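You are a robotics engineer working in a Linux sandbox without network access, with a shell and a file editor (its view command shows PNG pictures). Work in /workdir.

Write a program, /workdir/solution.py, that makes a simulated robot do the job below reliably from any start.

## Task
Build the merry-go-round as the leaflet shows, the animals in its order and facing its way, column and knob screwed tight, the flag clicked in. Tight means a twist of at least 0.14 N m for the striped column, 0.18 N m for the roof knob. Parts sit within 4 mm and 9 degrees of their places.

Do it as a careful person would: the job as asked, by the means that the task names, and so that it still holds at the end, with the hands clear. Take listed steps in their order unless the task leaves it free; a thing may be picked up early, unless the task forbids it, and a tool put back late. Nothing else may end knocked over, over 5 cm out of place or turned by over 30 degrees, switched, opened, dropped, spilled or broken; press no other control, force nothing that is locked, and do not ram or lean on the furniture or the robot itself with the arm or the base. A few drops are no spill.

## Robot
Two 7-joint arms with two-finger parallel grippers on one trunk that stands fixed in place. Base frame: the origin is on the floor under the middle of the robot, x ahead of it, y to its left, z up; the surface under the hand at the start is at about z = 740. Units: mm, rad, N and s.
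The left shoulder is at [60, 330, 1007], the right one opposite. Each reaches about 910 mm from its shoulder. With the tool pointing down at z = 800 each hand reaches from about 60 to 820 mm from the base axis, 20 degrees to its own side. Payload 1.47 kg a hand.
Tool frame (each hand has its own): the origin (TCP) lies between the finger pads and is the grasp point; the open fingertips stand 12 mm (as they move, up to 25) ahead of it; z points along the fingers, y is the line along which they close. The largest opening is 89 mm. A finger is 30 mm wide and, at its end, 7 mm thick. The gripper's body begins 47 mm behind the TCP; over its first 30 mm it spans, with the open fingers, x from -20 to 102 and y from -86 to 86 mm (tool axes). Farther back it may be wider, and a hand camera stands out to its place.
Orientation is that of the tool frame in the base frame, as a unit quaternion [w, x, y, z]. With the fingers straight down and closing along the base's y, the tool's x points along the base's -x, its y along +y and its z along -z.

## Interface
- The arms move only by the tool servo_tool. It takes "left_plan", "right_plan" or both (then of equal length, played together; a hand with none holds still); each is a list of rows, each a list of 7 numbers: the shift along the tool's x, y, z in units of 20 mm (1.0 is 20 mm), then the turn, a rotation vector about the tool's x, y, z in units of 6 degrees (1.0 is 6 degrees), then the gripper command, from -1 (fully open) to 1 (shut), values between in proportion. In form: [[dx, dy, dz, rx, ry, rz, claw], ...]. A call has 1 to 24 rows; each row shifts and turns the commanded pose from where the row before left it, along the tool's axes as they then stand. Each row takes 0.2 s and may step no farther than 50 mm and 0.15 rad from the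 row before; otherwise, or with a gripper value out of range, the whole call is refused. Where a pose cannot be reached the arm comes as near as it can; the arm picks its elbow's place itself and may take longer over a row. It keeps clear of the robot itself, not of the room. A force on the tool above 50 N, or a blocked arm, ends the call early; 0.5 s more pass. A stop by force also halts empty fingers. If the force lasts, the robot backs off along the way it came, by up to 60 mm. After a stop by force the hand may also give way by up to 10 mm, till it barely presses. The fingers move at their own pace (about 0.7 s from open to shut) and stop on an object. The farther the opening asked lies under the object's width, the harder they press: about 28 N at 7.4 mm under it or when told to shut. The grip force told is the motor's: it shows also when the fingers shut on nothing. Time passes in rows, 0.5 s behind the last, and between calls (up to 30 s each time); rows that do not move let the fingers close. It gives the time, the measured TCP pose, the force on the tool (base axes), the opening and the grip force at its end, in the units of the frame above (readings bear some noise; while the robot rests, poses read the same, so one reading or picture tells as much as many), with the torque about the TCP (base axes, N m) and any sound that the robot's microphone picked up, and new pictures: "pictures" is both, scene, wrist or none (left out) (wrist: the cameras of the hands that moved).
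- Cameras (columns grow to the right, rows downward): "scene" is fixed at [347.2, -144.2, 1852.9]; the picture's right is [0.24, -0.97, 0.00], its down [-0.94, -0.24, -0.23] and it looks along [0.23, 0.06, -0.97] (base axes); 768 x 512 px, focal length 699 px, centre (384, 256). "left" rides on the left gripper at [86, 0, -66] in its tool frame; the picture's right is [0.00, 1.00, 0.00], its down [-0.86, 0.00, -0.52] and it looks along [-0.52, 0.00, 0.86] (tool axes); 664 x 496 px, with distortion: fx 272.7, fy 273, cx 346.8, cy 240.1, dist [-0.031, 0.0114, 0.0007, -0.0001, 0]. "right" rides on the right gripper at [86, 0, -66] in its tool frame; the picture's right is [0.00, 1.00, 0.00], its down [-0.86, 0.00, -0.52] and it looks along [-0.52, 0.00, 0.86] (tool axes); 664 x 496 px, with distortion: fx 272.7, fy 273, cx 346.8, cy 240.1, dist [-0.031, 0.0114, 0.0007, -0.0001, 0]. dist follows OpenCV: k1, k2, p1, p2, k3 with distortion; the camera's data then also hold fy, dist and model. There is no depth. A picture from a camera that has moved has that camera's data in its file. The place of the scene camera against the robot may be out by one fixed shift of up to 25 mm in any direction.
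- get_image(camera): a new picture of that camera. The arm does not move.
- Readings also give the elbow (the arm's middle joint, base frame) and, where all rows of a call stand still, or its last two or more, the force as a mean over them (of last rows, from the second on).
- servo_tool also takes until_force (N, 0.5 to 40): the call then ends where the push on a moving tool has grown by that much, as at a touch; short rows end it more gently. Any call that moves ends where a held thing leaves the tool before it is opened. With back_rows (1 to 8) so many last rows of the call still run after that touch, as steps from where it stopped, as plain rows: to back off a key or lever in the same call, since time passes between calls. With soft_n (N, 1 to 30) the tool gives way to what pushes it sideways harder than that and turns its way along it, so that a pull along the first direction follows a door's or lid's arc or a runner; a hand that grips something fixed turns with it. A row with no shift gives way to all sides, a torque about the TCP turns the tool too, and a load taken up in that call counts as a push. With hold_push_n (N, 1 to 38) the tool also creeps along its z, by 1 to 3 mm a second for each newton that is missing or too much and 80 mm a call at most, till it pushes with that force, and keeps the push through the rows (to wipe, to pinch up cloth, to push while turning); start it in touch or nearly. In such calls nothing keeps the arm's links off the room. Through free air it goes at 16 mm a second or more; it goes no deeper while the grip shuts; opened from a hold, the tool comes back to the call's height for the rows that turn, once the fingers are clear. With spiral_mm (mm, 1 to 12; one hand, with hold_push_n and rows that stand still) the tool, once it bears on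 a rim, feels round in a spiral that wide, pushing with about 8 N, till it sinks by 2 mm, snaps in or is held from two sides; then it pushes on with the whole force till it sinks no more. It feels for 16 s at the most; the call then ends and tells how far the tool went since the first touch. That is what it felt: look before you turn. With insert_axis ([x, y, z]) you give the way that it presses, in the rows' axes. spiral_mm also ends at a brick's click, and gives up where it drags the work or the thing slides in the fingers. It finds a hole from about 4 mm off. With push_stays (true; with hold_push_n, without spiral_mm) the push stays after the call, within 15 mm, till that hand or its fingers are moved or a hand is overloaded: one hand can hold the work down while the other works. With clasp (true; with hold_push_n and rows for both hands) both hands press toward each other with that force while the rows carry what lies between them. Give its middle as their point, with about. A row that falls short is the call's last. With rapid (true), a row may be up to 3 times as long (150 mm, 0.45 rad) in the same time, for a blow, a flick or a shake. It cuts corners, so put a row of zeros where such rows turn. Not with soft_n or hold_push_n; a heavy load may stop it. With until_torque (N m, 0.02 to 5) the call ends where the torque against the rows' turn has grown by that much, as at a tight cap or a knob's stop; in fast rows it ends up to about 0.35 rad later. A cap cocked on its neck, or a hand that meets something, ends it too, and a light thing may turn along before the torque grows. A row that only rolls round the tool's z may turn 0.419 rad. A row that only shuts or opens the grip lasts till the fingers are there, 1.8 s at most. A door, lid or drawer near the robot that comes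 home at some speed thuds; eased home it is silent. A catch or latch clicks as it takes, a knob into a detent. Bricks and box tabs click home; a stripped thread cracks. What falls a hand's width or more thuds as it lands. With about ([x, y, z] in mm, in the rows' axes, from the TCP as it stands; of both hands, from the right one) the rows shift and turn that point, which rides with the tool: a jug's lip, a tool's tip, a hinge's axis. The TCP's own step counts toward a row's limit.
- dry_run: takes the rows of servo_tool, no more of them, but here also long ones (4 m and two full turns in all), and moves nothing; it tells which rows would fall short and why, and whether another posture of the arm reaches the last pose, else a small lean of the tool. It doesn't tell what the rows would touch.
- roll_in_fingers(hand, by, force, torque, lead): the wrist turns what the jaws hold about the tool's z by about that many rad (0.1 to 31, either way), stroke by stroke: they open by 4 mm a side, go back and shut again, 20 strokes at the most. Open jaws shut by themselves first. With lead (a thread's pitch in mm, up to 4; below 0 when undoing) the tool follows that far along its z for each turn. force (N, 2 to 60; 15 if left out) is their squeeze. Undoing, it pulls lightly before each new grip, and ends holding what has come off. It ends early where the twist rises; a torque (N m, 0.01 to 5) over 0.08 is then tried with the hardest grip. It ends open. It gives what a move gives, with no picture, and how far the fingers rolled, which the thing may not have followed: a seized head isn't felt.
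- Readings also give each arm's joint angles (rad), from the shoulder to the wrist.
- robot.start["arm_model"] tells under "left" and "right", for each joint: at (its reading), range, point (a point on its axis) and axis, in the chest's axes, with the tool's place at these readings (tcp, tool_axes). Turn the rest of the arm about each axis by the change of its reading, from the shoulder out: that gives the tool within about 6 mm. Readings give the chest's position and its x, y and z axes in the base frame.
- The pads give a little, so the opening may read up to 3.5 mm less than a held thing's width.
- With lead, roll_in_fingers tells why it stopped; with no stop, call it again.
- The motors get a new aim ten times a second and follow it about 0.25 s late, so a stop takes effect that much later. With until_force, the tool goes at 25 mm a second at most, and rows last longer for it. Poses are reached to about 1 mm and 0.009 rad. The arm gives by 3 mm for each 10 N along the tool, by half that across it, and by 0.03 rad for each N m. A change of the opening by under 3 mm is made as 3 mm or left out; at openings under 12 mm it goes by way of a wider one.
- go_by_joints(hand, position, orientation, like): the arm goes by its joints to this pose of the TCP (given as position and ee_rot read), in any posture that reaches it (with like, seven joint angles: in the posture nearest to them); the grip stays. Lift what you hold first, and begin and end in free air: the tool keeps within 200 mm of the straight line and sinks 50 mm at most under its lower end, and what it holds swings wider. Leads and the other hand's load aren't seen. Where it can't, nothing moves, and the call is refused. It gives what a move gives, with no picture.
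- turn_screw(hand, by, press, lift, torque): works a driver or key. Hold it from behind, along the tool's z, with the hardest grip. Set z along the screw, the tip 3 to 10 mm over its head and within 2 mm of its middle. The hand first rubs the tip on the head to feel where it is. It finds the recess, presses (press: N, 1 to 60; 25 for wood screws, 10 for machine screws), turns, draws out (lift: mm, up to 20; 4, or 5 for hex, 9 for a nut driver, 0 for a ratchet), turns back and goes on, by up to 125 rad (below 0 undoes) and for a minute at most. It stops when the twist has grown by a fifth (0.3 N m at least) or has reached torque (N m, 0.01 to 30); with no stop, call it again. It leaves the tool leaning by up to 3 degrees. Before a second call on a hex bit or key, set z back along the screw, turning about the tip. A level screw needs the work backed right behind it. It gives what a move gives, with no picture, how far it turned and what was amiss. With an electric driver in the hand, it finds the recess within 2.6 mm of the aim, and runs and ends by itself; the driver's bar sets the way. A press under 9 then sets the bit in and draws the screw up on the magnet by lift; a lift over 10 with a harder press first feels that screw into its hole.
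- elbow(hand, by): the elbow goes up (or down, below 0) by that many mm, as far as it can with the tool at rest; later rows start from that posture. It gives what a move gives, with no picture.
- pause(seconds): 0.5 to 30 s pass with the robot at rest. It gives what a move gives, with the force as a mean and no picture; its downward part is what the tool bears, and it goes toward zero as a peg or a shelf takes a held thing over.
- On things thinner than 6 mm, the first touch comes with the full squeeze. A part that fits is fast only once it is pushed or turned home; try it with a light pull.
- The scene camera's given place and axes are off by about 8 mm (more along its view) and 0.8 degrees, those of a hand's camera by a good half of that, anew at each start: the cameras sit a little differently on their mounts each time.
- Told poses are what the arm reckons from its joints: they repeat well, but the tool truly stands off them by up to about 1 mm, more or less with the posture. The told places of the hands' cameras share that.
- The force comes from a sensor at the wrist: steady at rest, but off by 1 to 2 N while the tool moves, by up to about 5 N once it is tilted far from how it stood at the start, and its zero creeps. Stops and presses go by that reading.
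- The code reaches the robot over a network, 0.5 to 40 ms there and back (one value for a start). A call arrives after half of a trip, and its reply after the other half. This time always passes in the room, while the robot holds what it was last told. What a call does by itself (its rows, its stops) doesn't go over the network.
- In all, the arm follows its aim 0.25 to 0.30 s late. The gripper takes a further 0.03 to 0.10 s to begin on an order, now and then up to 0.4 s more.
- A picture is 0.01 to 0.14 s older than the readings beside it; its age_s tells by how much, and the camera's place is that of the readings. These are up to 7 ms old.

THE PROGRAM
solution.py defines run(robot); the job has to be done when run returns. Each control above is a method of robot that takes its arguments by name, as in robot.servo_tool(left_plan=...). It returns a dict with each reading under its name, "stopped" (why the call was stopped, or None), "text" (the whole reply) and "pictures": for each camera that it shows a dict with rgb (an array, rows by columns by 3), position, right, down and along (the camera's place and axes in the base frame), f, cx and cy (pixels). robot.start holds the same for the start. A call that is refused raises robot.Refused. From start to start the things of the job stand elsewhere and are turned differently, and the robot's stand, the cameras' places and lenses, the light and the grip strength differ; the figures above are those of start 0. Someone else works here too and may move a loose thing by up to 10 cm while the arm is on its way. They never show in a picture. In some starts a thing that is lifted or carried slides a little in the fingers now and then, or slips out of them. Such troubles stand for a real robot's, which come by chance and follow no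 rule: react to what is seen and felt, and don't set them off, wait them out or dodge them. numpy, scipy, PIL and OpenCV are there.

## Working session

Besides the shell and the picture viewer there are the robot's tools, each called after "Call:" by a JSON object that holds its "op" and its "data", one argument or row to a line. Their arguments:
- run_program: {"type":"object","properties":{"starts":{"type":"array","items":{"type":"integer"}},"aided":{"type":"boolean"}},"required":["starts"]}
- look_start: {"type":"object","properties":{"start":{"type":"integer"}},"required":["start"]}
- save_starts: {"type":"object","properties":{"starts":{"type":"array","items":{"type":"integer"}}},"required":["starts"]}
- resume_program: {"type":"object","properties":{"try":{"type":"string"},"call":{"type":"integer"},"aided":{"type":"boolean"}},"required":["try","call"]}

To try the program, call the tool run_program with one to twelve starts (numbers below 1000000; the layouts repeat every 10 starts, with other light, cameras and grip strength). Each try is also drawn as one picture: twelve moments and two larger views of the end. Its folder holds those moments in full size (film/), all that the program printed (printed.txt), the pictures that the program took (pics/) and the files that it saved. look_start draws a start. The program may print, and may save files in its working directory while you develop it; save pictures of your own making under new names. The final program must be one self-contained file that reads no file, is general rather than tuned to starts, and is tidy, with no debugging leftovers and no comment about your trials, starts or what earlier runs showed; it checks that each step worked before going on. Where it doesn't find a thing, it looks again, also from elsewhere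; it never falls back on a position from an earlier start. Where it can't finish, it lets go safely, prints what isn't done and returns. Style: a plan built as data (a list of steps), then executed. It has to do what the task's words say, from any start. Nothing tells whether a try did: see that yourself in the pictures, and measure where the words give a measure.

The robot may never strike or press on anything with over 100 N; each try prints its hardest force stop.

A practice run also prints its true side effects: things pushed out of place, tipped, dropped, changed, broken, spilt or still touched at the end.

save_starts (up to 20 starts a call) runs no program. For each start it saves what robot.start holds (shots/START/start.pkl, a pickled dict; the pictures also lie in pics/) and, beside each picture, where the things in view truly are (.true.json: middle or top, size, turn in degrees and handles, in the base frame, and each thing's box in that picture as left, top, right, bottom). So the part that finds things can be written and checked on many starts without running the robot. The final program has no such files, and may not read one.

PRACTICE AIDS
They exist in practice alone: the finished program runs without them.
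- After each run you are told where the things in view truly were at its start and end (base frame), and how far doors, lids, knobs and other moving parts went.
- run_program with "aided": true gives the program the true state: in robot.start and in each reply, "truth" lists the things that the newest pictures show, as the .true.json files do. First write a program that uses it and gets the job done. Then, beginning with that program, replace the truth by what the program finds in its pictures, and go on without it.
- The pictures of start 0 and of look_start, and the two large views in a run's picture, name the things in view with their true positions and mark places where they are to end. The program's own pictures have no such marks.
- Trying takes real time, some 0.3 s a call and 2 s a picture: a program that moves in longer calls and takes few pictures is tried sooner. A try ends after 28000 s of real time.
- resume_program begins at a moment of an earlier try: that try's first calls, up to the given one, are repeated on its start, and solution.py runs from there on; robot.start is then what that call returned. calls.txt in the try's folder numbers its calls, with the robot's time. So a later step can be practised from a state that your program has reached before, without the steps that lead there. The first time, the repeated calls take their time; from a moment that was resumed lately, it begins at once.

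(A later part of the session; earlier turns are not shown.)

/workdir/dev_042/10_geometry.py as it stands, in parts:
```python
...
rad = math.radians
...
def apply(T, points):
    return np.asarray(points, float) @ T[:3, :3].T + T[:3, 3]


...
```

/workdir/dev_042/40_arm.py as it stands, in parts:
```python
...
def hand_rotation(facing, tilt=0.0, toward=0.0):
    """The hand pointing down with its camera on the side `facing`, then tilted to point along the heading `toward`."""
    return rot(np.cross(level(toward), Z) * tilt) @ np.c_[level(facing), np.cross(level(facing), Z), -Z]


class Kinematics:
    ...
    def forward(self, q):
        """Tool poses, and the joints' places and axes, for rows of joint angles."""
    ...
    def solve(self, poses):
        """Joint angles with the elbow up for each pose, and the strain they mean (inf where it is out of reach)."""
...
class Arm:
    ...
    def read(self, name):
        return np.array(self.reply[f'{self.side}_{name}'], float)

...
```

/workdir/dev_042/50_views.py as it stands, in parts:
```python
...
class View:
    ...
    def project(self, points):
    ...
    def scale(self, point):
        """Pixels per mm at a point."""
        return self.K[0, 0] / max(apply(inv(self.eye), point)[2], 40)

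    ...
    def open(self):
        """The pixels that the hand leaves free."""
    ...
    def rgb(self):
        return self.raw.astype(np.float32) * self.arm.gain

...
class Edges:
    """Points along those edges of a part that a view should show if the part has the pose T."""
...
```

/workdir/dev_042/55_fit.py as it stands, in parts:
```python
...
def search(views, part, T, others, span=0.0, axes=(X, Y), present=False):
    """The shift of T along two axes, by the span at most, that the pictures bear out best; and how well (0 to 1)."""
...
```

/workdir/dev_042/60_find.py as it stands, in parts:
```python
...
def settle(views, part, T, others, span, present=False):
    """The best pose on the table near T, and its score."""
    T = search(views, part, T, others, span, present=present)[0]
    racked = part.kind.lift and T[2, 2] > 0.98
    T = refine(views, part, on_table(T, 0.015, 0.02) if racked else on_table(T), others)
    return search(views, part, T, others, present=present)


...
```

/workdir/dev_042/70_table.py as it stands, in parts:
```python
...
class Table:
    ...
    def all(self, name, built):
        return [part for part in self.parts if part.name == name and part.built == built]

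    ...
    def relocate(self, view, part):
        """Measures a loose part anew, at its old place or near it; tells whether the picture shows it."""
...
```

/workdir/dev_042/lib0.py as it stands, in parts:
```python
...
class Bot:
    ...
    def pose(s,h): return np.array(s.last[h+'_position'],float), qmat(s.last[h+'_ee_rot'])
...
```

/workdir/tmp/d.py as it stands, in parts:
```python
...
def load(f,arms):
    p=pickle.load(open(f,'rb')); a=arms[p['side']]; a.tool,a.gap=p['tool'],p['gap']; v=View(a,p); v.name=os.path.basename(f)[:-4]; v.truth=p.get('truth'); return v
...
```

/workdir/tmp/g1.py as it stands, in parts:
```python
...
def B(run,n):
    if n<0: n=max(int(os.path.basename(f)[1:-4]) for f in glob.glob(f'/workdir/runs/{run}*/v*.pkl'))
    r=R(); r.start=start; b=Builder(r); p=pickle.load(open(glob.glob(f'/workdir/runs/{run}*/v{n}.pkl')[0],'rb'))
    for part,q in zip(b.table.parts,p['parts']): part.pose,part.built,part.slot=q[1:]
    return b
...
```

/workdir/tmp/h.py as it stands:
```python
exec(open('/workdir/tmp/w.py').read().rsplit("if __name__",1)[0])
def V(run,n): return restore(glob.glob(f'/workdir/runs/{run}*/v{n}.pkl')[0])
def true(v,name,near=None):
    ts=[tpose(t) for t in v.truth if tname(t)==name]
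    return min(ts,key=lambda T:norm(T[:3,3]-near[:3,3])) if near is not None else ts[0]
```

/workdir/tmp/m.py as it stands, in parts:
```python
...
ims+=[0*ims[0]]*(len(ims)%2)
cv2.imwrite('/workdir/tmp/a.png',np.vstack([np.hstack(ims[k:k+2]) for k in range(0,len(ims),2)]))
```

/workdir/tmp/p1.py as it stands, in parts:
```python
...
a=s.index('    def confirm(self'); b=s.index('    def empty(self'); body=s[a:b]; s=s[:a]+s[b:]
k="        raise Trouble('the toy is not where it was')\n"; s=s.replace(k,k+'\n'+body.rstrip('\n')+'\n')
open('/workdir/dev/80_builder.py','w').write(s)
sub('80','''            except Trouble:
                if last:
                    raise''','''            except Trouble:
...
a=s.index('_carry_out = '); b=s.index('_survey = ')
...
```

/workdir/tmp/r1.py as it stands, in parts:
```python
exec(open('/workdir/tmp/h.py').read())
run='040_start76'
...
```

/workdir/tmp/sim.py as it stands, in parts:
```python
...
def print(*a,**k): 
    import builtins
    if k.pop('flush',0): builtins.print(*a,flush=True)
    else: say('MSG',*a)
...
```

```bash
cd /workdir; grep -E 'practice|left the tool' runs/042_*/log.txt | sed 's/runs.042_start//;s/.log.txt//' | cut -c1-130; sed -n '/== step 2/,/== step 3/p' runs/042_start97/log.txt | cut -c1-170 | grep -v -E 'elbow|track_|relocate' | head -50
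```

```text
90: 218  ?? practice drop pole [557.1  83.4 882.6]
90: 635     ?? practice drop knob [ 641.  -153.4  923.4]
91:  97  ?? practice drop bearing ring [606.2 -81.9 849. ]
91: 330  ?? practice drop pole [721.7 264.9 884.4]
91: 586  servo l [555.2  99.2 929.2] F [-0.4 -0.1  0.3] gap 0.0 heard: thud | stopped in row 15 (left hand): the held thing left t
91: 829  ?? practice drop flag [ 547.5 -120.3 1023.2]
92: 137  ?? practice drop platform [471.5 170.7 846.8]
92: 432  ?? practice drop elephant [514.3 106.8 965.9]
92: 657  ?? practice drop crown ring [ 532.1 -263.6  892.8]
93: 162  ?? practice drop column [464.4 -64.9 854.7]
93: 448  ?? practice drop rabbit [692.2 189.  855.4]
93: 678  ?? practice drop knob [ 667.9 -122.   955.1]
94: 216  ?? practice drop pole [669.7 239.9 911.7]
94: 496  ?? practice drop lion [579.6 347.1 837. ]
94: 604  ?? practice drop roof [ 545.   -91.1 1032.1]
95: 225  ?? practice drop pole [700.6 148.  844.4]
95: 324  servo l [557.  117.7 936.2] F [0.7 0.3 0.4] gap 0.0 stopped in row 19 (left hand): the held thing left the tool
96: 237  ?? practice drop pole [683.2 188.1 882.5]
96: 645  ?? practice drop rabbit [590.6 150.7 863.2]
96: 854  ?? practice drop knob [ 598.1 -128.8  933.5]
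97: 154  ?? practice drop column [ 611.1 -221.9  907.4]
97: 433  ?? practice drop pony [699.   28.3 920. ]
97: 732  ?? practice drop roof [ 533.4 -306.5  995.9]
98: 235  ?? practice drop pole [637.8 107.3 855.9]
98: 303  servo l [548.4 101.2 936.2] F [0.8 0.8 0.9] gap 0.0 heard: thud | stopped in row 19 (left hand): the held thing left the 
98: 595  servo l [753.7 392.8 825.6] F [1.1 1.1 1.7] gap 0.0 stopped in row 7 (left hand): the held thing left the tool
98: 746  ?? practice drop crown ring [ 571.1 -402.8  807.5]
99: 145  ?? practice drop platform [503.4 173.4 862.9]
99: 265  servo l [758.4 304.8 898.6] F [ 1.1  1.3 -0.3] gap 0.0 stopped in row 6 (left hand): the held thing left the tool
99: 299  ?? practice drop pole [559.8 225.8 879. ]
99:1042  servo l [621.5 407.3 874.1] F [ 1.   0.7 -0.5] gap 0.0 stopped in row 18 (left hand): the held thing left the tool
99:1240  ?? practice drop roof [ 574.2  -69.6 1008.4]
 139 == step 2 column t=242.6 cpu=41 pics=33
 139 arrange [28] column -> 1.1 R (32, 180, 75, 0, 0) site(base,None) spin 0 
 139 pick R column (32, 180, 75, 0, 0)
 150 line_up R site(base,None)
 151  lookout v151 site(base,None) -> [ 493 -205  876]z[ 8  6 -3]x[ 2  2 10] 
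 154  ?? practice drop column [ 611.1 -221.9  907.4]
 157  travel failed R [ 600 -228  929]z[ 8  4 -4]x[4 1 9] [ 493 -205  876]z[ 8  6 -3]x[ 2  2 10] [-0.8  0.4  0.7  2.5 -0.6 -0.8 -0.1] the column slipped out of the finger
 157  !! Dropped the column slipped out of the fingers
 157 recover
 157 seek column
 157  look_round [ 610.8 -222.2  740. ] 300
 168  discover [3] -> None ([('column', [([492.0, -128.0, 873.0], 30)])], [])
 168  discover [0] -> None ([('column', [([492.0, -128.0, 873.0], 30)])], [])
 184  discover [5] -> None ([('column', [([331.0, -301.0, 1060.0], 65)])], [])
 184  discover [0] -> None ([('column', [([331.0, -301.0, 1060.0], 65)])], [])
 188  servo r [ 380.3 -400.3 1100.9] F [-0.3  0.5  0.5] gap 88.8 heard: thud
 207  discover [5] -> None ([], [('column off [-1.5 -0.8  0.1] yaw 0 tilt 90/90.0', array([ 305., -297.,  756.]))])
 207  look_round [ 305.5 -297.3  756.1] 247.98
 227  discover [3] -> None ([], [('column off [-0.1  0.4 -0.1] yaw -0 tilt 90/90.0', array([ 307., -296.,  756.]))])
 227 arrange [28] column -> 2.6 R (32, 200, 90, 0, 0) site(base,None) spin 0 
 227 pick R column (32, 200, 90, 0, 0)
 238 line_up R site(base,None)
 239  lookout v239 site(base,None) -> [ 593 -307  842]z[-1 10  0]x[ 0  0 10] 
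 251 enter R site(base,None) column
 254  sink R site(base,None) 1.30 -> True h -0.7 F [-2.5 -0.6  0.2]
 254 lower R site(base,None)
 255  sink R site(base,None) 0.50 -> True h -0.7 F [-1.6 -0.3  2.8]
 255 straddle R column [18]
 257  confirm R column
 268 servo r [ 623.9 -166.7  925.6] F [-0.6  0.2  0.7] gap 45.6 stopped in row 12 (right hand): touch
 269 servo r [ 623.8 -166.5  926.8] F [ 0.   0.1 -0.1] gap 45.6 
 269 turn_tight R column column
 270  roll_ r [ 623.  -165.   924.1] F [0.1 0.3 0.1] gap 47.6 fingers rolled: 18.675 | strokes: 7
 271  roll_ r [ 623.4 -164.6  922.3] F [-0.3  0.4  0.2] gap 47.6 fingers rolled: 6.475 | strokes: 5 | stopped: the twist at the wrist rose to the torque asked for
 273 confirm R column
 274 == step 3 pole t=578.8 cpu=63 pics=61
```

```bash
cd /workdir && awk '$1>=324' runs/042_start95/log.txt | cut -c1-230 | grep -v -E 'elbow|track_|recover' | head -34
```

```text
 324  servo l [557.  117.7 936.2] F [0.7 0.3 0.4] gap 0.0 stopped in row 19 (left hand): the held thing left the tool
 324  travel failed L [557 118 936]z[ 4 -1 -9]x[ 9 -2  4] [460  22 868]z[ 4 -2 -9]x[ 8 -3  4] [ 0.7  0.  -0.3  2.3 -0.2  0.4  0.3] the pole slipped out of the fingers
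 324  !! Dropped the pole slipped out of the fingers
 324 seek pole
 324  look_round [562.8 116.  740. ] 300
 335  discover [3] -> None ([], [('pole off [ 0.7 -1.3 -0.3] yaw -1 tilt 57/56.6', array([573., 102., 775.]))])
 335  look_round [572.7 101.7 774.7] 227.24
 348  discover [3] -> None ([], [('pole off [ 0.5 -1.6  0.8] yaw 9 tilt 57/56.2', array([572., 101., 776.]))])
 348 arrange [85] pole -> 2.4 L (10, 180, -25, 0, 0) site(platform,2) spin 0 
 348 pick L pole (10, 180, -25, 0, 0)
 352  relocate v352 pole -> True pole off [ 0.6 -0.9  0.2] yaw 0 tilt 0/0.2
 354  relocate v354 pole -> True pole off [ 0.7 -1.3  0.3] yaw 0 tilt 0/0.2
 358 line_up L site(platform,2)
 359  lookout v359 site(platform,2) -> [498  30 914]z[ 2  4 -9]x[-3 -8 -4] 
 367 enter L site(platform,2) pole
 371   servo l [526.5 -11.2 904.5] F [-0.3  0.3  2.6] gap 10.1 stopped in row 5 (left hand): touch
 372   servo l [526.5 -11.6 904.3] F [-1.1  0.7  6. ] gap 10.1 
 372  sink L site(platform,2) 5.50 -> False h 10.0 F [-1.1  0.7  6. ]
 377   servo l [526.  -12.8 904.3] F [0.1 0.8 2.2] gap 10.1 stopped in row 5 (left hand): touch
 378   servo l [525.9 -13.  903.9] F [-0.7  1.2  5.6] gap 10.1 
 380   servo l [525.4 -12.4 903.5] F [0.6 0.6 1.9] gap 10.1 stopped in row 6 (left hand): touch
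 381   servo l [525.5 -12.5 903.3] F [-0.2  1.3  6.2] gap 10.1 
 381  sink L site(platform,2) 5.50 -> False h 9.0 F [-0.2  1.3  6.2]
 386   servo l [527.  -13.1 905. ] F [-0.5  0.2  2.5] gap 10.1 stopped in row 5 (left hand): touch
 387   servo l [527.2 -12.7 904. ] F [-1.2  1.2  5.3] gap 10.1 
 389   servo l [526.4 -12.8 903.7] F [-0.1  0.5  2. ] gap 10.1 stopped in row 6 (left hand): touch
 390   servo l [527.  -12.7 903.3] F [-1.6  1.1  5.2] gap 10.1 
 392  sink L site(platform,2) 5.50 -> True h 3.2 F [0.  0.5 0.7]
 392 lower L site(platform,2)
 393  sink L site(platform,2) 0.50 -> True h -0.4 F [-0.5  0.9  3.1]
 395 confirm L pole
 396 == step 6 pole t=857.2 cpu=220 pics=80
 396 arrange [37] pole -> 7.6 L (10, 180, 91, 0, 0) site(platform,0) spin 90 
 396 spin 1.57
```

```bash
cd /workdir && awk '$1>=678' runs/042_start93/log.txt | cut -c1-170 | grep -v -E 'elbow|recover' | head -60
```

```text
 678  ?? practice drop knob [ 667.9 -122.   955.1]
 680  servo r [ 669.1 -122.   971.9] F [-0.4  0.2  0.1] gap 41.6 heard: thud
 681  travel failed R [ 669 -122  972]z[ -1   0 -10]x[ 9  5 -1] [ 566  -74 1027]z[  0   0 -10]x[9 3 0] [ 0.1  0.8  0.4  1.  -0.3  1.5 -0. ] the knob slipped out of the fi
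 681  !! Dropped the knob slipped out of the fingers
 681 seek knob
 681  look_round [ 668.7 -121.9  740. ] 300
 691  discover [2] -> None ([], [('flag off [-0.2  0.4  0.5] yaw 1 tilt 92/90.1', array([392., -34., 746.])), ('knob off [-0.8  2.3  2.4] yaw 0 tilt 129/38.9', array([ 76
 691  look_round [ 768.2 -209.7  759.4] 189.23
 705  discover [3] -> None ([], [('flag off [-0.2  0.4  0.5] yaw 1 tilt 92/90.1', array([392., -34., 746.])), ('knob off [-0.3  1.7  1.7] yaw 0 tilt 129/36.2', array([ 76
 705 arrange [2] knob -> inf None None None spin 0 
 705 make_handy knob inf
 705  relay knob [  0   0 740]z[ 0  0 10]x[10  0  0] inf
 705   pick R knob (29, 160, 30, 0, 0)
 709    relocate v709 knob -> True knob off [0.1 3.6 1.7] yaw 0 tilt 129/36.2
 709    !! Moved there is no room beside the knob
 709 arrange [2] knob -> inf None None None spin 0 
 709 make_handy knob inf
 709  relay knob [  0   0 740]z[ 0  0 10]x[10  0  0] inf
 709   pick R knob (29, 0, -33, 0, 0)
 714    relocate v714 knob -> True knob off [-1.   1.9  1.8] yaw 0 tilt 129/36.2
 714    !! Moved the knob has been moved
 714 arrange [2] knob -> inf None None None spin 0 
 714 make_handy knob inf
 714  relay knob [  0   0 740]z[ 0  0 10]x[10  0  0] inf
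 714   pick R knob (29, 160, 30, 0, 0)
 719    relocate v719 knob -> True knob off [-0.4  3.3  1.9] yaw 0 tilt 129/36.2
 721    relocate v721 knob -> True knob off [-0.5  4.   2.1] yaw 0 tilt 129/36.2
 725   set_down R site(None,None)
 725    line_up R site(None,None)
 726     ?? SLID knob [-6.2 -1.1  2.9] down is [ 0.1 -0.2  1. ] tilt 128
 726     track_load v726 -> (0.54,0.00) knob off [-1.5  6.   2.9] yaw 0 tilt 128/36.2
 731     track_load v731 -> (11.65,0.00) knob off [ 1.4 -1.5 -3.3] yaw 0 tilt 164/0.3
 734     track_load v734 -> (0.12,0.00) knob off [ 1.2 -1.  -3.4] yaw -0 tilt 164/0.4
 735    lower R site(None,None)
 736      servo r [ 377.7 -214.7  782.8] F [-0.4  0.   0.5] gap 29.7 stopped in row 11 (right hand): touch
 736     sink R site(None,None) 0.50 -> True h -0.5 F [-0.4  0.   0.5]
 737    servo r [ 377.7 -214.6  782.8] F [-0.4  0.1  0.4] gap 39.3 
 738 arrange [18] knob -> 1.1 R (29, 60, 0, 0, 0) site(column,None) spin 0 
 738 pick R knob (29, 60, 0, 0, 0)
 744  relocate v744 knob -> True knob off [-3.  -0.5 -0.5] yaw 0 tilt 180/0.0
 746  relocate v746 knob -> True knob off [-2.7 -0.4 -0.4] yaw 0 tilt 180/0.0
 750 line_up R site(column,None)
 751  track_load v751 -> (0.92,0.00) knob off [-2.3 -0.9  0.2] yaw 0 tilt 180/0.1
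 751  lookout v751 site(column,None) -> [ 566  -74 1027]z[  0   0 -10]x[9 3 0] 
 755  track_load v755 -> (0.23,0.00) knob off [-3.1 -1.8 -0.3] yaw -0 tilt 180/0.1
 755  track_toy v755 -> True platform off [0.7 0.9 0.4] yaw 0 tilt 0/0.1
 755  track_upright v755 column -> 0.77 column off [0.8 0.7 0.6] yaw 0 tilt 0/0.1
 758  track_load v758 -> (0.32,0.00) knob off [-2.4 -1.5  0.3] yaw 0 tilt 180/0.1
 758 enter R site(column,None) knob
 761   servo r [588.3 -65.6 996.7] F [-0.6 -0.3  0.7] gap 30.0 stopped in row 9 (right hand): touch
 761  sink R site(column,None) 0.40 -> True h 2.1 F [-0.6 -0.3  0.7]
 762   servo r [588.8 -66.6 996.6] F [-0.6  0.   0.4] gap 30.0 
 763   servo r [587.8 -65.8 996.9] F [0.5 0.3 2.6] gap 30.0 
 765  starts_thread R -> False [ 587.1  -67.1 1008.1] F [-0.5  0.3 -0.1]
 769   servo r [588.3 -67.1 996.7] F [-0.5 -0.2  0.6] gap 30.0 stopped in row 10 (right hand): touch
 769  sink R site(column,None) 0.40 -> True h 2.1 F [-0.5 -0.2  0.6]
 770   servo r [588.2 -66.8 996.7] F [-0.5  0.1  0.2] gap 30.0 
 771   servo r [587.5 -67.9 996.9] F [1.  1.2 3.5] gap 30.0 
 773  starts_thread R -> False [ 587.4  -68.2 1008.1] F [-0.3 -0.1  0.1]
 777   servo r [589.  -67.1 996.9] F [-0.5  0.   0.7] gap 30.0 stopped in row 9 (right hand): touch
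```

```bash
cd /workdir && awk '$1>=396' runs/042_start95/log.txt | cut -c1-200 | grep -v -E 'elbow|track_|recover|relay|make_handy' | head -40; python3 - <<'E'
exec(open('/workdir/tmp/h.py').read())
ims=[]
for n in (697,701,705,719,744,746,751,758):
    try: v,tab=V('042_start93',n)
    except Exception as e: print(n,'none'); continue
    T=true(v,'knob'); c=v.project(apply(T,Z*12)[None])[0]; r=30*v.scale(T[:3,3])
    im=np.clip(v.rgb[...,::-1],0,255).astype(np.uint8); im=cv2.getRectSubPix(im,(int(2*r),int(2*r)),tuple(map(float,c))); im=cv2.resize(im,(300,300),interpolation=cv2.INTER_CUBIC); cv2.putText(im,str(n),(3,14),0,.5,(0,255,255)); ims.append(im)
ims+=[0*ims[0]]*(8-len(ims))
cv2.imwrite('/workdir/tmp/a.png',np.vstack([np.hstack(ims[:4]),np.hstack(ims[4:])]))
E
```

```text
 396 == step 6 pole t=857.2 cpu=220 pics=80
 396 arrange [37] pole -> 7.6 L (10, 180, 91, 0, 0) site(platform,0) spin 90 
 396 spin 1.57
 409 arrange [37] pole -> 5.3 L (10, 180, 91, 0, 0) site(platform,0) spin 0 
 409 pick L pole (10, 180, 91, 0, 0)
 414  relocate v414 pole -> True pole off [ 5.7  4.7 27.8] yaw 18 tilt 92/56.3
 414  !! Moved the pole has been moved
 414 arrange [37] pole -> 3.3 L (10, 90, -25, 0, 0) site(platform,0) spin 0 
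 414 pick L pole (10, 90, -25, 0, 0)
 423  relocate v423 pole -> True pole off [-69.  -29.4  27.6] yaw 31 tilt 92/56.4
 423  !! Moved the pole has been moved
 423 arrange [37] pole -> 1.6 R (10, 90, 0, 0, 0) site(platform,0) spin 0 
 423 pick R pole (10, 90, 0, 0, 0)
 434  servo r [368.7 128.8 878.2] F [-1.1 -0.5 -0.2] gap 23.8 right hand out of reach, approached as far as the arm can: row 3 (row 3: the arm would meet the other arm; short by 24.0 mm and 0.0 rad)
 439  go_by r [ 380.2 -400.1 1100.5] F [-0.9 -0.5 -0.1] gap 23.8 
 440  dry right hand would fall short: row 14 (row 14: the arm would meet the other arm; short by 39.0 mm and 0.0 rad; another posture of the arm reaches the last pose)
 441  dry right hand would fall short: row 14 (row 14: the arm would meet the other arm; short by 37.0 mm and 0.0 rad; another posture of the arm reaches the last pose)
 442  dry right hand would fall short: row 14 (row 14: the arm would meet the other arm; short by 37.0 mm and 0.0 rad; another posture of the arm reaches the last pose)
 443  dry right hand would fall short: row 15 (row 15: the arm would meet the other arm; short by 38.0 mm and 0.0 rad; another posture of the arm reaches the last pose)
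 443  travel failed R [ 380 -400 1100]z[ 4  7 -6]x[3 5 8] [369 129 853]z[ 8 -3 -6]x[ 2 10 -1] [-0.7 -0.5 -0.2  2.4  0.9  1.6 -1.9] the right hand has no free way
 443  !! Trouble the right hand has no free way
 443 arrange [37] pole -> 1.6 R (10, 180, 0, 0, 0) site(platform,0) spin 0 
 443 pick R pole (10, 180, 0, 0, 0)
 444  dry right hand would fall short: row 13 (row 13: the arm would meet the other arm; short by 39.0 mm and 0.0 rad; no clear posture reaches the last pose from here; it does with the tool turned by
 445  dry right hand would fall short: row 13 (row 13: the arm would meet the other arm; short by 37.0 mm and 0.0 rad; no clear posture reaches the last pose from here; it does with the tool turned by
 446  dry right hand would fall short: row 14 (row 14: the arm would meet the other arm; short by 39.0 mm and 0.0 rad; no clear posture reaches the last pose from here; it does with the tool turned by
 447  dry right hand would fall short: row 15 (row 15: the arm would meet the other arm; short by 38.0 mm and 0.0 rad; no clear posture reaches the last pose from here; it does with the tool turned by
 448  dry right hand would fall short: row 23, 24 (row 23: the arm would meet the other arm; short by 15.0 mm and 0.0 rad; no clear posture reaches the last pose from here; it does with the tool turne
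 453  go_by r [ 379.9 -399.7 1099.8] F [-0.9 -0.3 -0.1] gap 23.8 
 461  relocate v461 pole -> False pole off [-69.  -29.4  27.6] yaw 31 tilt 92/56.4
 461  !! Moved the pole has been moved
 461 seek pole
 461  look_round [480.   92.6 740. ] 300
 481  discover [3] -> None ([('pole', [([549.0, 122.0, 748.0], 92), ([650.0, -55.0, 840.0], 0), ([564.0, -92.0, 840.0], 0), ([528.0, -5.0, 840.0], 0)])], [])
 481  discover [0] -> None ([('pole', [([549.0, 122.0, 748.0], 92), ([650.0, -55.0, 840.0], 0), ([564.0, -92.0, 840.0], 0), ([528.0, -5.0, 840.0], 0)])], [])
 505  discover [5] -> None ([], [('pole off [ 0.4 -1.5  0.2] yaw 1 tilt 92/92.8', array([549., 121., 748.]))])
 505  look_round [549.4 120.5 748.2] 227.24
 528  discover [3] -> None ([], [('pole off [ 0.5 -1.3 -0.3] yaw 2 tilt 92/92.9', array([549., 121., 748.]))])
 528 arrange [3] pole -> inf None None None spin 0 
 528  haul pole
697 none
```

View /workdir/tmp/a.png

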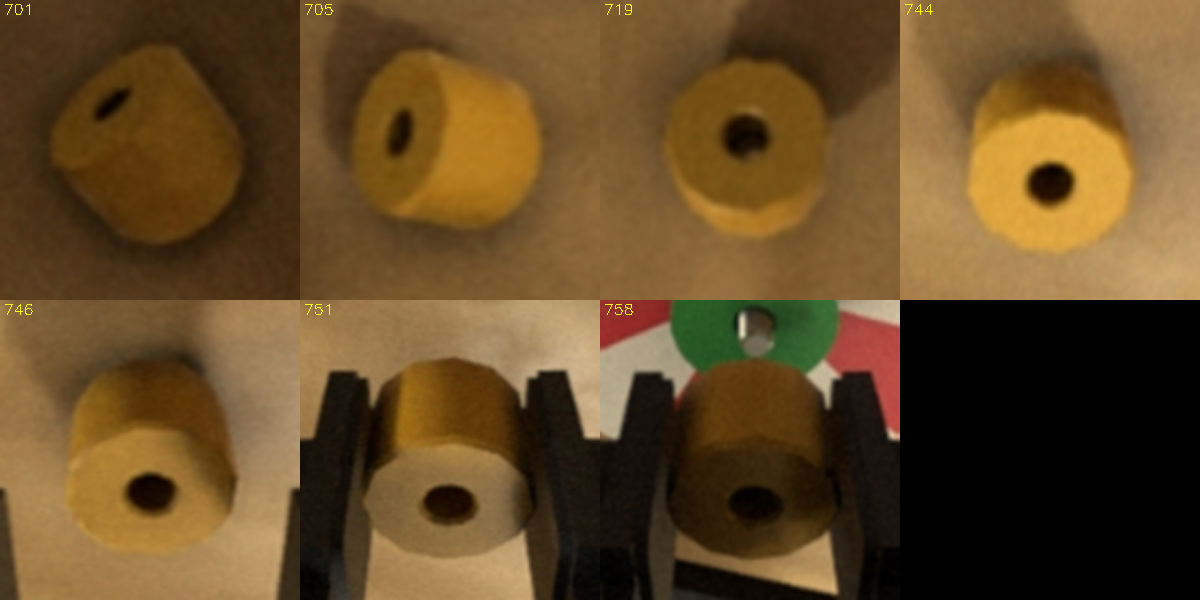

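```bash
cd /workdir && awk '$1>=528' runs/042_start95/log.txt | cut -c1-150 | grep -v -E 'elbow|track_|recover|relay|make_handy' | head -22; python3 - <<'E'
exec(open('/workdir/tmp/h.py').read())
for n in (414,423):
    v,tab=V('042_start95',n); p=tab.all('pole',False)[0]
    print(n,'settle %.2f'%settle([v],p,p.pose,tab.parts,3,True)[1]); tab.relocate(v,p); print(search([v],p,p.pose,tab.parts,present=True)[1],Edges(v,p,p.pose,tab.parts).share)
E
grep -B3 -m1 'no free way' runs/042_start96/log.txt | cut -c1-220;  grep -B7 -m1 'cannot do that' runs/042_start99/log.txt | cut -c1-220
```

```text
 528  discover [3] -> None ([], [('pole off [ 0.5 -1.3 -0.3] yaw 2 tilt 92/92.9', array([549., 121., 748.]))])
 528 arrange [3] pole -> inf None None None spin 0 
 528  haul pole
 528   pick L pole ('clutch', 0)
 534    relocate v534 pole -> True pole off [-1.2 -0.5 -0.4] yaw 1 tilt 92/92.9
 536    relocate v536 pole -> True pole off [-0.9 -0.8 -0.6] yaw 1 tilt 92/92.9
 540   set_down L site(None,None)
 540    line_up L site(None,None)
 546    lower L site(None,None)
 547     sink L site(None,None) 0.50 -> True h -0.3 F [0.3 0.3 0.9]
 549 seek pole
 549  look_round [380. 120. 740.] 300
 564  discover [3] -> None ([], [('pole off [-0.4  0.   0.2] yaw 1 tilt 92/90.3', array([381., 119., 748.]))])
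 564  look_round [380.6 119.  748.2] 227.24
 581  discover [3] -> None ([], [('pole off [-0.6 -0.1  0. ] yaw 0 tilt 92/91.8', array([380., 119., 748.]))])
 581 arrange [1] pole -> 8.5 R (10, 270, 91, 0, 0) site(platform,0) spin 0 
 581 pick R pole (10, 270, 91, 0, 0)
 591  relocate v591 pole -> True pole off [-0.2 -0.  -0. ] yaw 0 tilt 92/91.8
 593  relocate v593 pole -> True pole off [-0.3  0.  -0.1] yaw 0 tilt 92/91.8
 597  !! Trouble the fingers did not get hold of the pole
 599 arrange [1] pole -> 11.5 R (10, 270, 91, 0, 0) site(platform,0) spin 0 
 599 pick R pole (10, 270, 91, 0, 0)
414 settle 0.21
0.5789700173235486 0.8026905829596412
423 settle 0.21
0.590961048394746 1.0
 710  dry right hand would fall short: row 20 (row 20: the arm would meet the other arm; short by 30.0 mm and 0.0 rad; no clear posture reaches the last pose from here; it does with the tool turned by [0.209, 0
 711  dry right hand would fall short: row 20 (row 20: the arm would meet the other arm; short by 29.0 mm and 0.0 rad; no clear posture reaches the last pose from here; it does with the tool turned by [0.209, 0
 712  dry right hand would fall short: row 21 (row 21: the arm would meet the other arm; short by 29.0 mm and 0.0 rad; no clear posture reaches the last pose from here; it does with the tool turned by [0.209, 0
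 712  travel failed R [ 380 -400 1100]z[ 4  7 -6]x[3 5 8] [319 200 853]z[ 6  0 -8]x[8 0 6] [-0.7 -0.5 -0.1  2.4  0.9  1.6 -1.9] the right hand has no free way
 553 line_up L site(pole,0)
 554  ?? SLID rabbit [ 2.6 -0.2 -0.6] down is [-0.6  0.2  0.8] tilt 14
 554  track_load v554 -> (1.69,0.01) rabbit off [-0.9 -0.4 -0.4] yaw 0 tilt 14/13.9
 554  lookout v554 site(pole,0) -> [569 -28 911]z[ 4  5 -8]x[5 6 6] 
 557  servo l [662.6 201.1 914.1] F [ 0.4  0.9 -0.9] gap 20.1 left hand out of reach, approached as far as the arm can: row 8 (row 8: joint 7 at its end (1 is at the shoulder); short by 6.0 mm and 0.0 rad)
 558  dry left hand would fall short: row 1 (row 1: joint 7 at its end (1 is at the shoulder); short by 20.0 mm and 0.0 rad; another posture of the arm reaches the last pose)
 561  dry left hand would fall short: row 4 (row 4: joint 6, 7 at its end (1 is at the shoulder); short by 28.0 mm and 0.0 rad; another posture of the arm reaches the last pose)
 564  travel failed L [ 545  226 1092]z[ 3  0 -9]x[9 3 3] [569 -28 911]z[ 4  5 -8]x[5 6 6] [ 1.   0.9 -1.8  1.3 -2.  -1.6  2.9] the left arm cannot do that: it found no way there; nothing moved
```

```bash
cd /workdir && sed -i "s/|| DEV.get('e')/XX/" dev/trace.py; python3 tmp/w.py 042_start95 591 593; awk '$1>=500 && $1<=1060' runs/042_start99/log.txt | cut -c1-150 | grep -E 'pick|==|!!|SLID|discover|haul|spin 1|spin -|drag' | head -50; python3 - <<'E'
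exec(open('/workdir/tmp/g1.py').read().split("if __name__")[0])
b=B('042_start96',-1); K=b.arms[0].joints
for T in (pose((319,200,853),hand_rotation(0,rad(36),0)),pose((369,129,853),hand_rotation(rad(80),rad(55),rad(-20)))):
    q,s=K.solve([T]); print(s,q.round(1),K.forward(q)[1][0].round())
E
```

```text
 528 == step 9 rabbit t=1016.9 cpu=126 pics=113
 528 arrange [72] rabbit -> 5.5 L (20, 0, 36, 0, 14) site(pole,0) spin -90 
 528 spin -1.57
 541 pick L rabbit (20, 0, 36, 0, 14)
 554  ?? SLID rabbit [ 2.6 -0.2 -0.6] down is [-0.6  0.2  0.8] tilt 14
 564  !! Trouble the left arm cannot do that: it found no way there; nothing moved
 625  !! Trouble the left arm cannot do that: it found no way there; nothing moved
 686  !! Trouble the left arm cannot do that: it found no way there; nothing moved
 699 pick L rabbit (20, 0, 36, 0, 0)
 718  !! Trouble the left arm cannot do that: it found no way there; nothing moved
 788  !! Trouble the left arm cannot do that: it found no way there; nothing moved
 858  !! Trouble the left arm cannot do that: it found no way there; nothing moved
 872 pick L rabbit (20, 0, 36, 0, -14)
 917  !! Trouble the left arm cannot do that: it found no way there; nothing moved
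 969  !! Trouble the left arm cannot do that: it found no way there; nothing moved
1021  !! Trouble the left arm cannot do that: it found no way there; nothing moved
1030 pick L rabbit (20, 0, 36, 22, -14)
1040  ?? SLID rabbit [4.6 0.7 1.3] down is [-0.5 -0.2  0.8] tilt 15
1042  !! Dropped the rabbit slipped out of the fingers
1059  discover [3] -> None ([], [('rabbit off [ 0.3 -1.3  0.5] yaw -0 tilt 90/89.9', array([547., 305., 750.]))])
[0.35001917] [[ 1.4  0.5 -0.1  1.9 -0.8  0.8  1.9]] [[  60. -330. 1007.]
 [  60. -330. 1007.]
 [  80. -202. 1270.]
 [  95. -157. 1247.]
 [ 192.  127. 1066.]
 [ 192.  127. 1066.]
 [ 231.  200.  974.]]
[0.18704404] [[ 1.4  0.5 -0.1  1.9 -1.   1.1  0.5]] [[  60. -330. 1007.]
 [  60. -330. 1007.]
 [  81. -184. 1260.]
 [  95. -141. 1234.]
 [ 187.  135. 1036.]
 [ 187.  135. 1036.]
 [ 254.  171.  939.]]
```

View /workdir/tmp/a.png

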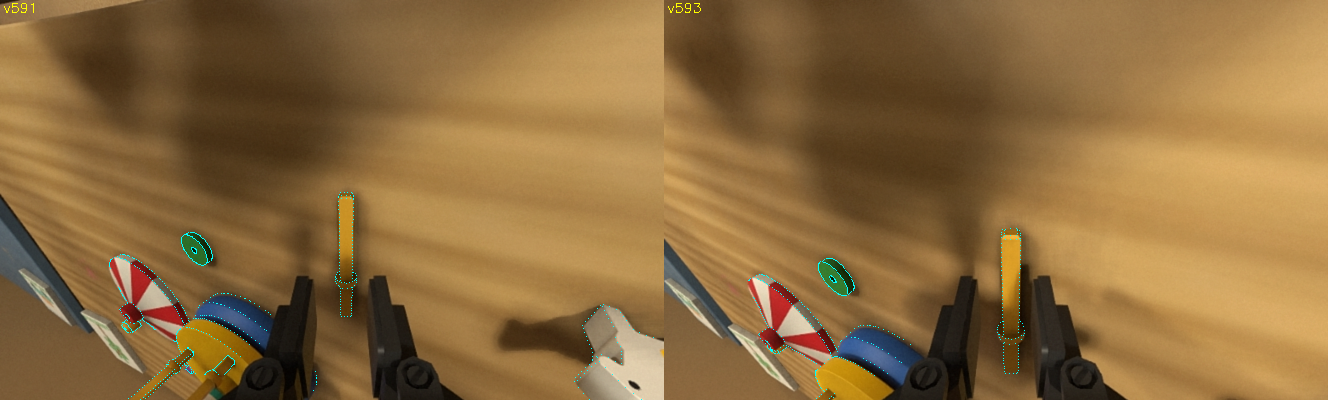

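```bash
cd /workdir && awk '$1>=538 && $1<=565 || $1>=699 && $1<=718' runs/042_start99/log.txt | cut -c1-170 | grep -v -E 'relocate|track_'; python3 - <<'E'
exec(open('/workdir/tmp/g1.py').read().split("if __name__")[0])
p=pickle.load(open('/workdir/runs/042_start99/v554.pkl','rb'))
b=B('042_start99',554); arm=b.arms[1]; K=arm.joints
goal=pose((569,-28,911),hand_rotation(rad(50),rad(36),rad(50)))
q,s=K.solve([p['tool'],goal]); print(s,q.round(2),p['tool'].round(1))
E
```

```text
 541 arrange [72] rabbit -> 3.0 L (20, 0, 36, 0, 14) site(pole,0) spin 0 
 541 pick L rabbit (20, 0, 36, 0, 14)
 544  elbow l 120 [-0.1 -0.2 -0.6  2.6 -1.3  0.1  0.8]
 545  elbow l 121 [-0.1 -0.2 -0.6  2.6 -1.3  0.1  0.8]
 553 line_up L site(pole,0)
 554  ?? SLID rabbit [ 2.6 -0.2 -0.6] down is [-0.6  0.2  0.8] tilt 14
 554  lookout v554 site(pole,0) -> [569 -28 911]z[ 4  5 -8]x[5 6 6] 
 557  servo l [662.6 201.1 914.1] F [ 0.4  0.9 -0.9] gap 20.1 left hand out of reach, approached as far as the arm can: row 8 (row 8: joint 7 at its end (1 is at the shou
 558  dry left hand would fall short: row 1 (row 1: joint 7 at its end (1 is at the shoulder); short by 20.0 mm and 0.0 rad; another posture of the arm reaches the last p
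 561  dry left hand would fall short: row 4 (row 4: joint 6, 7 at its end (1 is at the shoulder); short by 28.0 mm and 0.0 rad; another posture of the arm reaches the las
 564  travel failed L [ 545  226 1092]z[ 3  0 -9]x[9 3 3] [569 -28 911]z[ 4  5 -8]x[5 6 6] [ 1.   0.9 -1.8  1.3 -2.  -1.6  2.9] the left arm cannot do that: it found no w
 564  !! Trouble the left arm cannot do that: it found no way there; nothing moved
 564 line_up L site(pole,0)
 565  lookout v565 site(pole,0) -> [569 -28 910]z[ 4  5 -8]x[5 6 6] 
 699 arrange [72] rabbit -> 3.4 L (20, 0, 36, 0, 0) site(pole,0) spin 0 
 699 pick L rabbit (20, 0, 36, 0, 0)
 708 line_up L site(pole,0)
 709  lookout v709 site(pole,0) -> [569 -28 910]z[ 4  5 -8]x[5 6 6] 
 712  servo l [635.7 241.8 954.4] F [ 1.2  0.3 -0.9] gap 20.1 left hand out of reach, approached as far as the arm can: row 5 (row 5: joint 7 at its end (1 is at the shou
 715  dry left hand would fall short: row 1, 2, 3, 4 (row 1: joint 7 at its end (1 is at the shoulder); short by 27.0 mm and 0.0 rad; another posture of the arm reaches t
 718  travel failed L [ 576  251 1089]z[ 4  2 -9]x[8 3 4] [569 -28 910]z[ 4  5 -8]x[5 6 6] [ 0.9  1.1 -1.9  1.2 -1.9 -1.6  3.1] the left arm cannot do that: it found no w
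 718  !! Trouble the left arm cannot do that: it found no way there; nothing moved
 718 line_up L site(pole,0)
[0.14767582 0.33285115] [[-0.25  0.31 -0.14  2.58  0.31 -0.4  -0.46]
 [ 0.91  0.63 -0.13  1.43 -0.59  1.23  1.92]] [[  0.8   0.3   0.5 505. ]
 [  0.1  -0.9   0.4 572.8]
 [  0.6  -0.2  -0.8 810.6]
 [  0.    0.    0.    1. ]]
```

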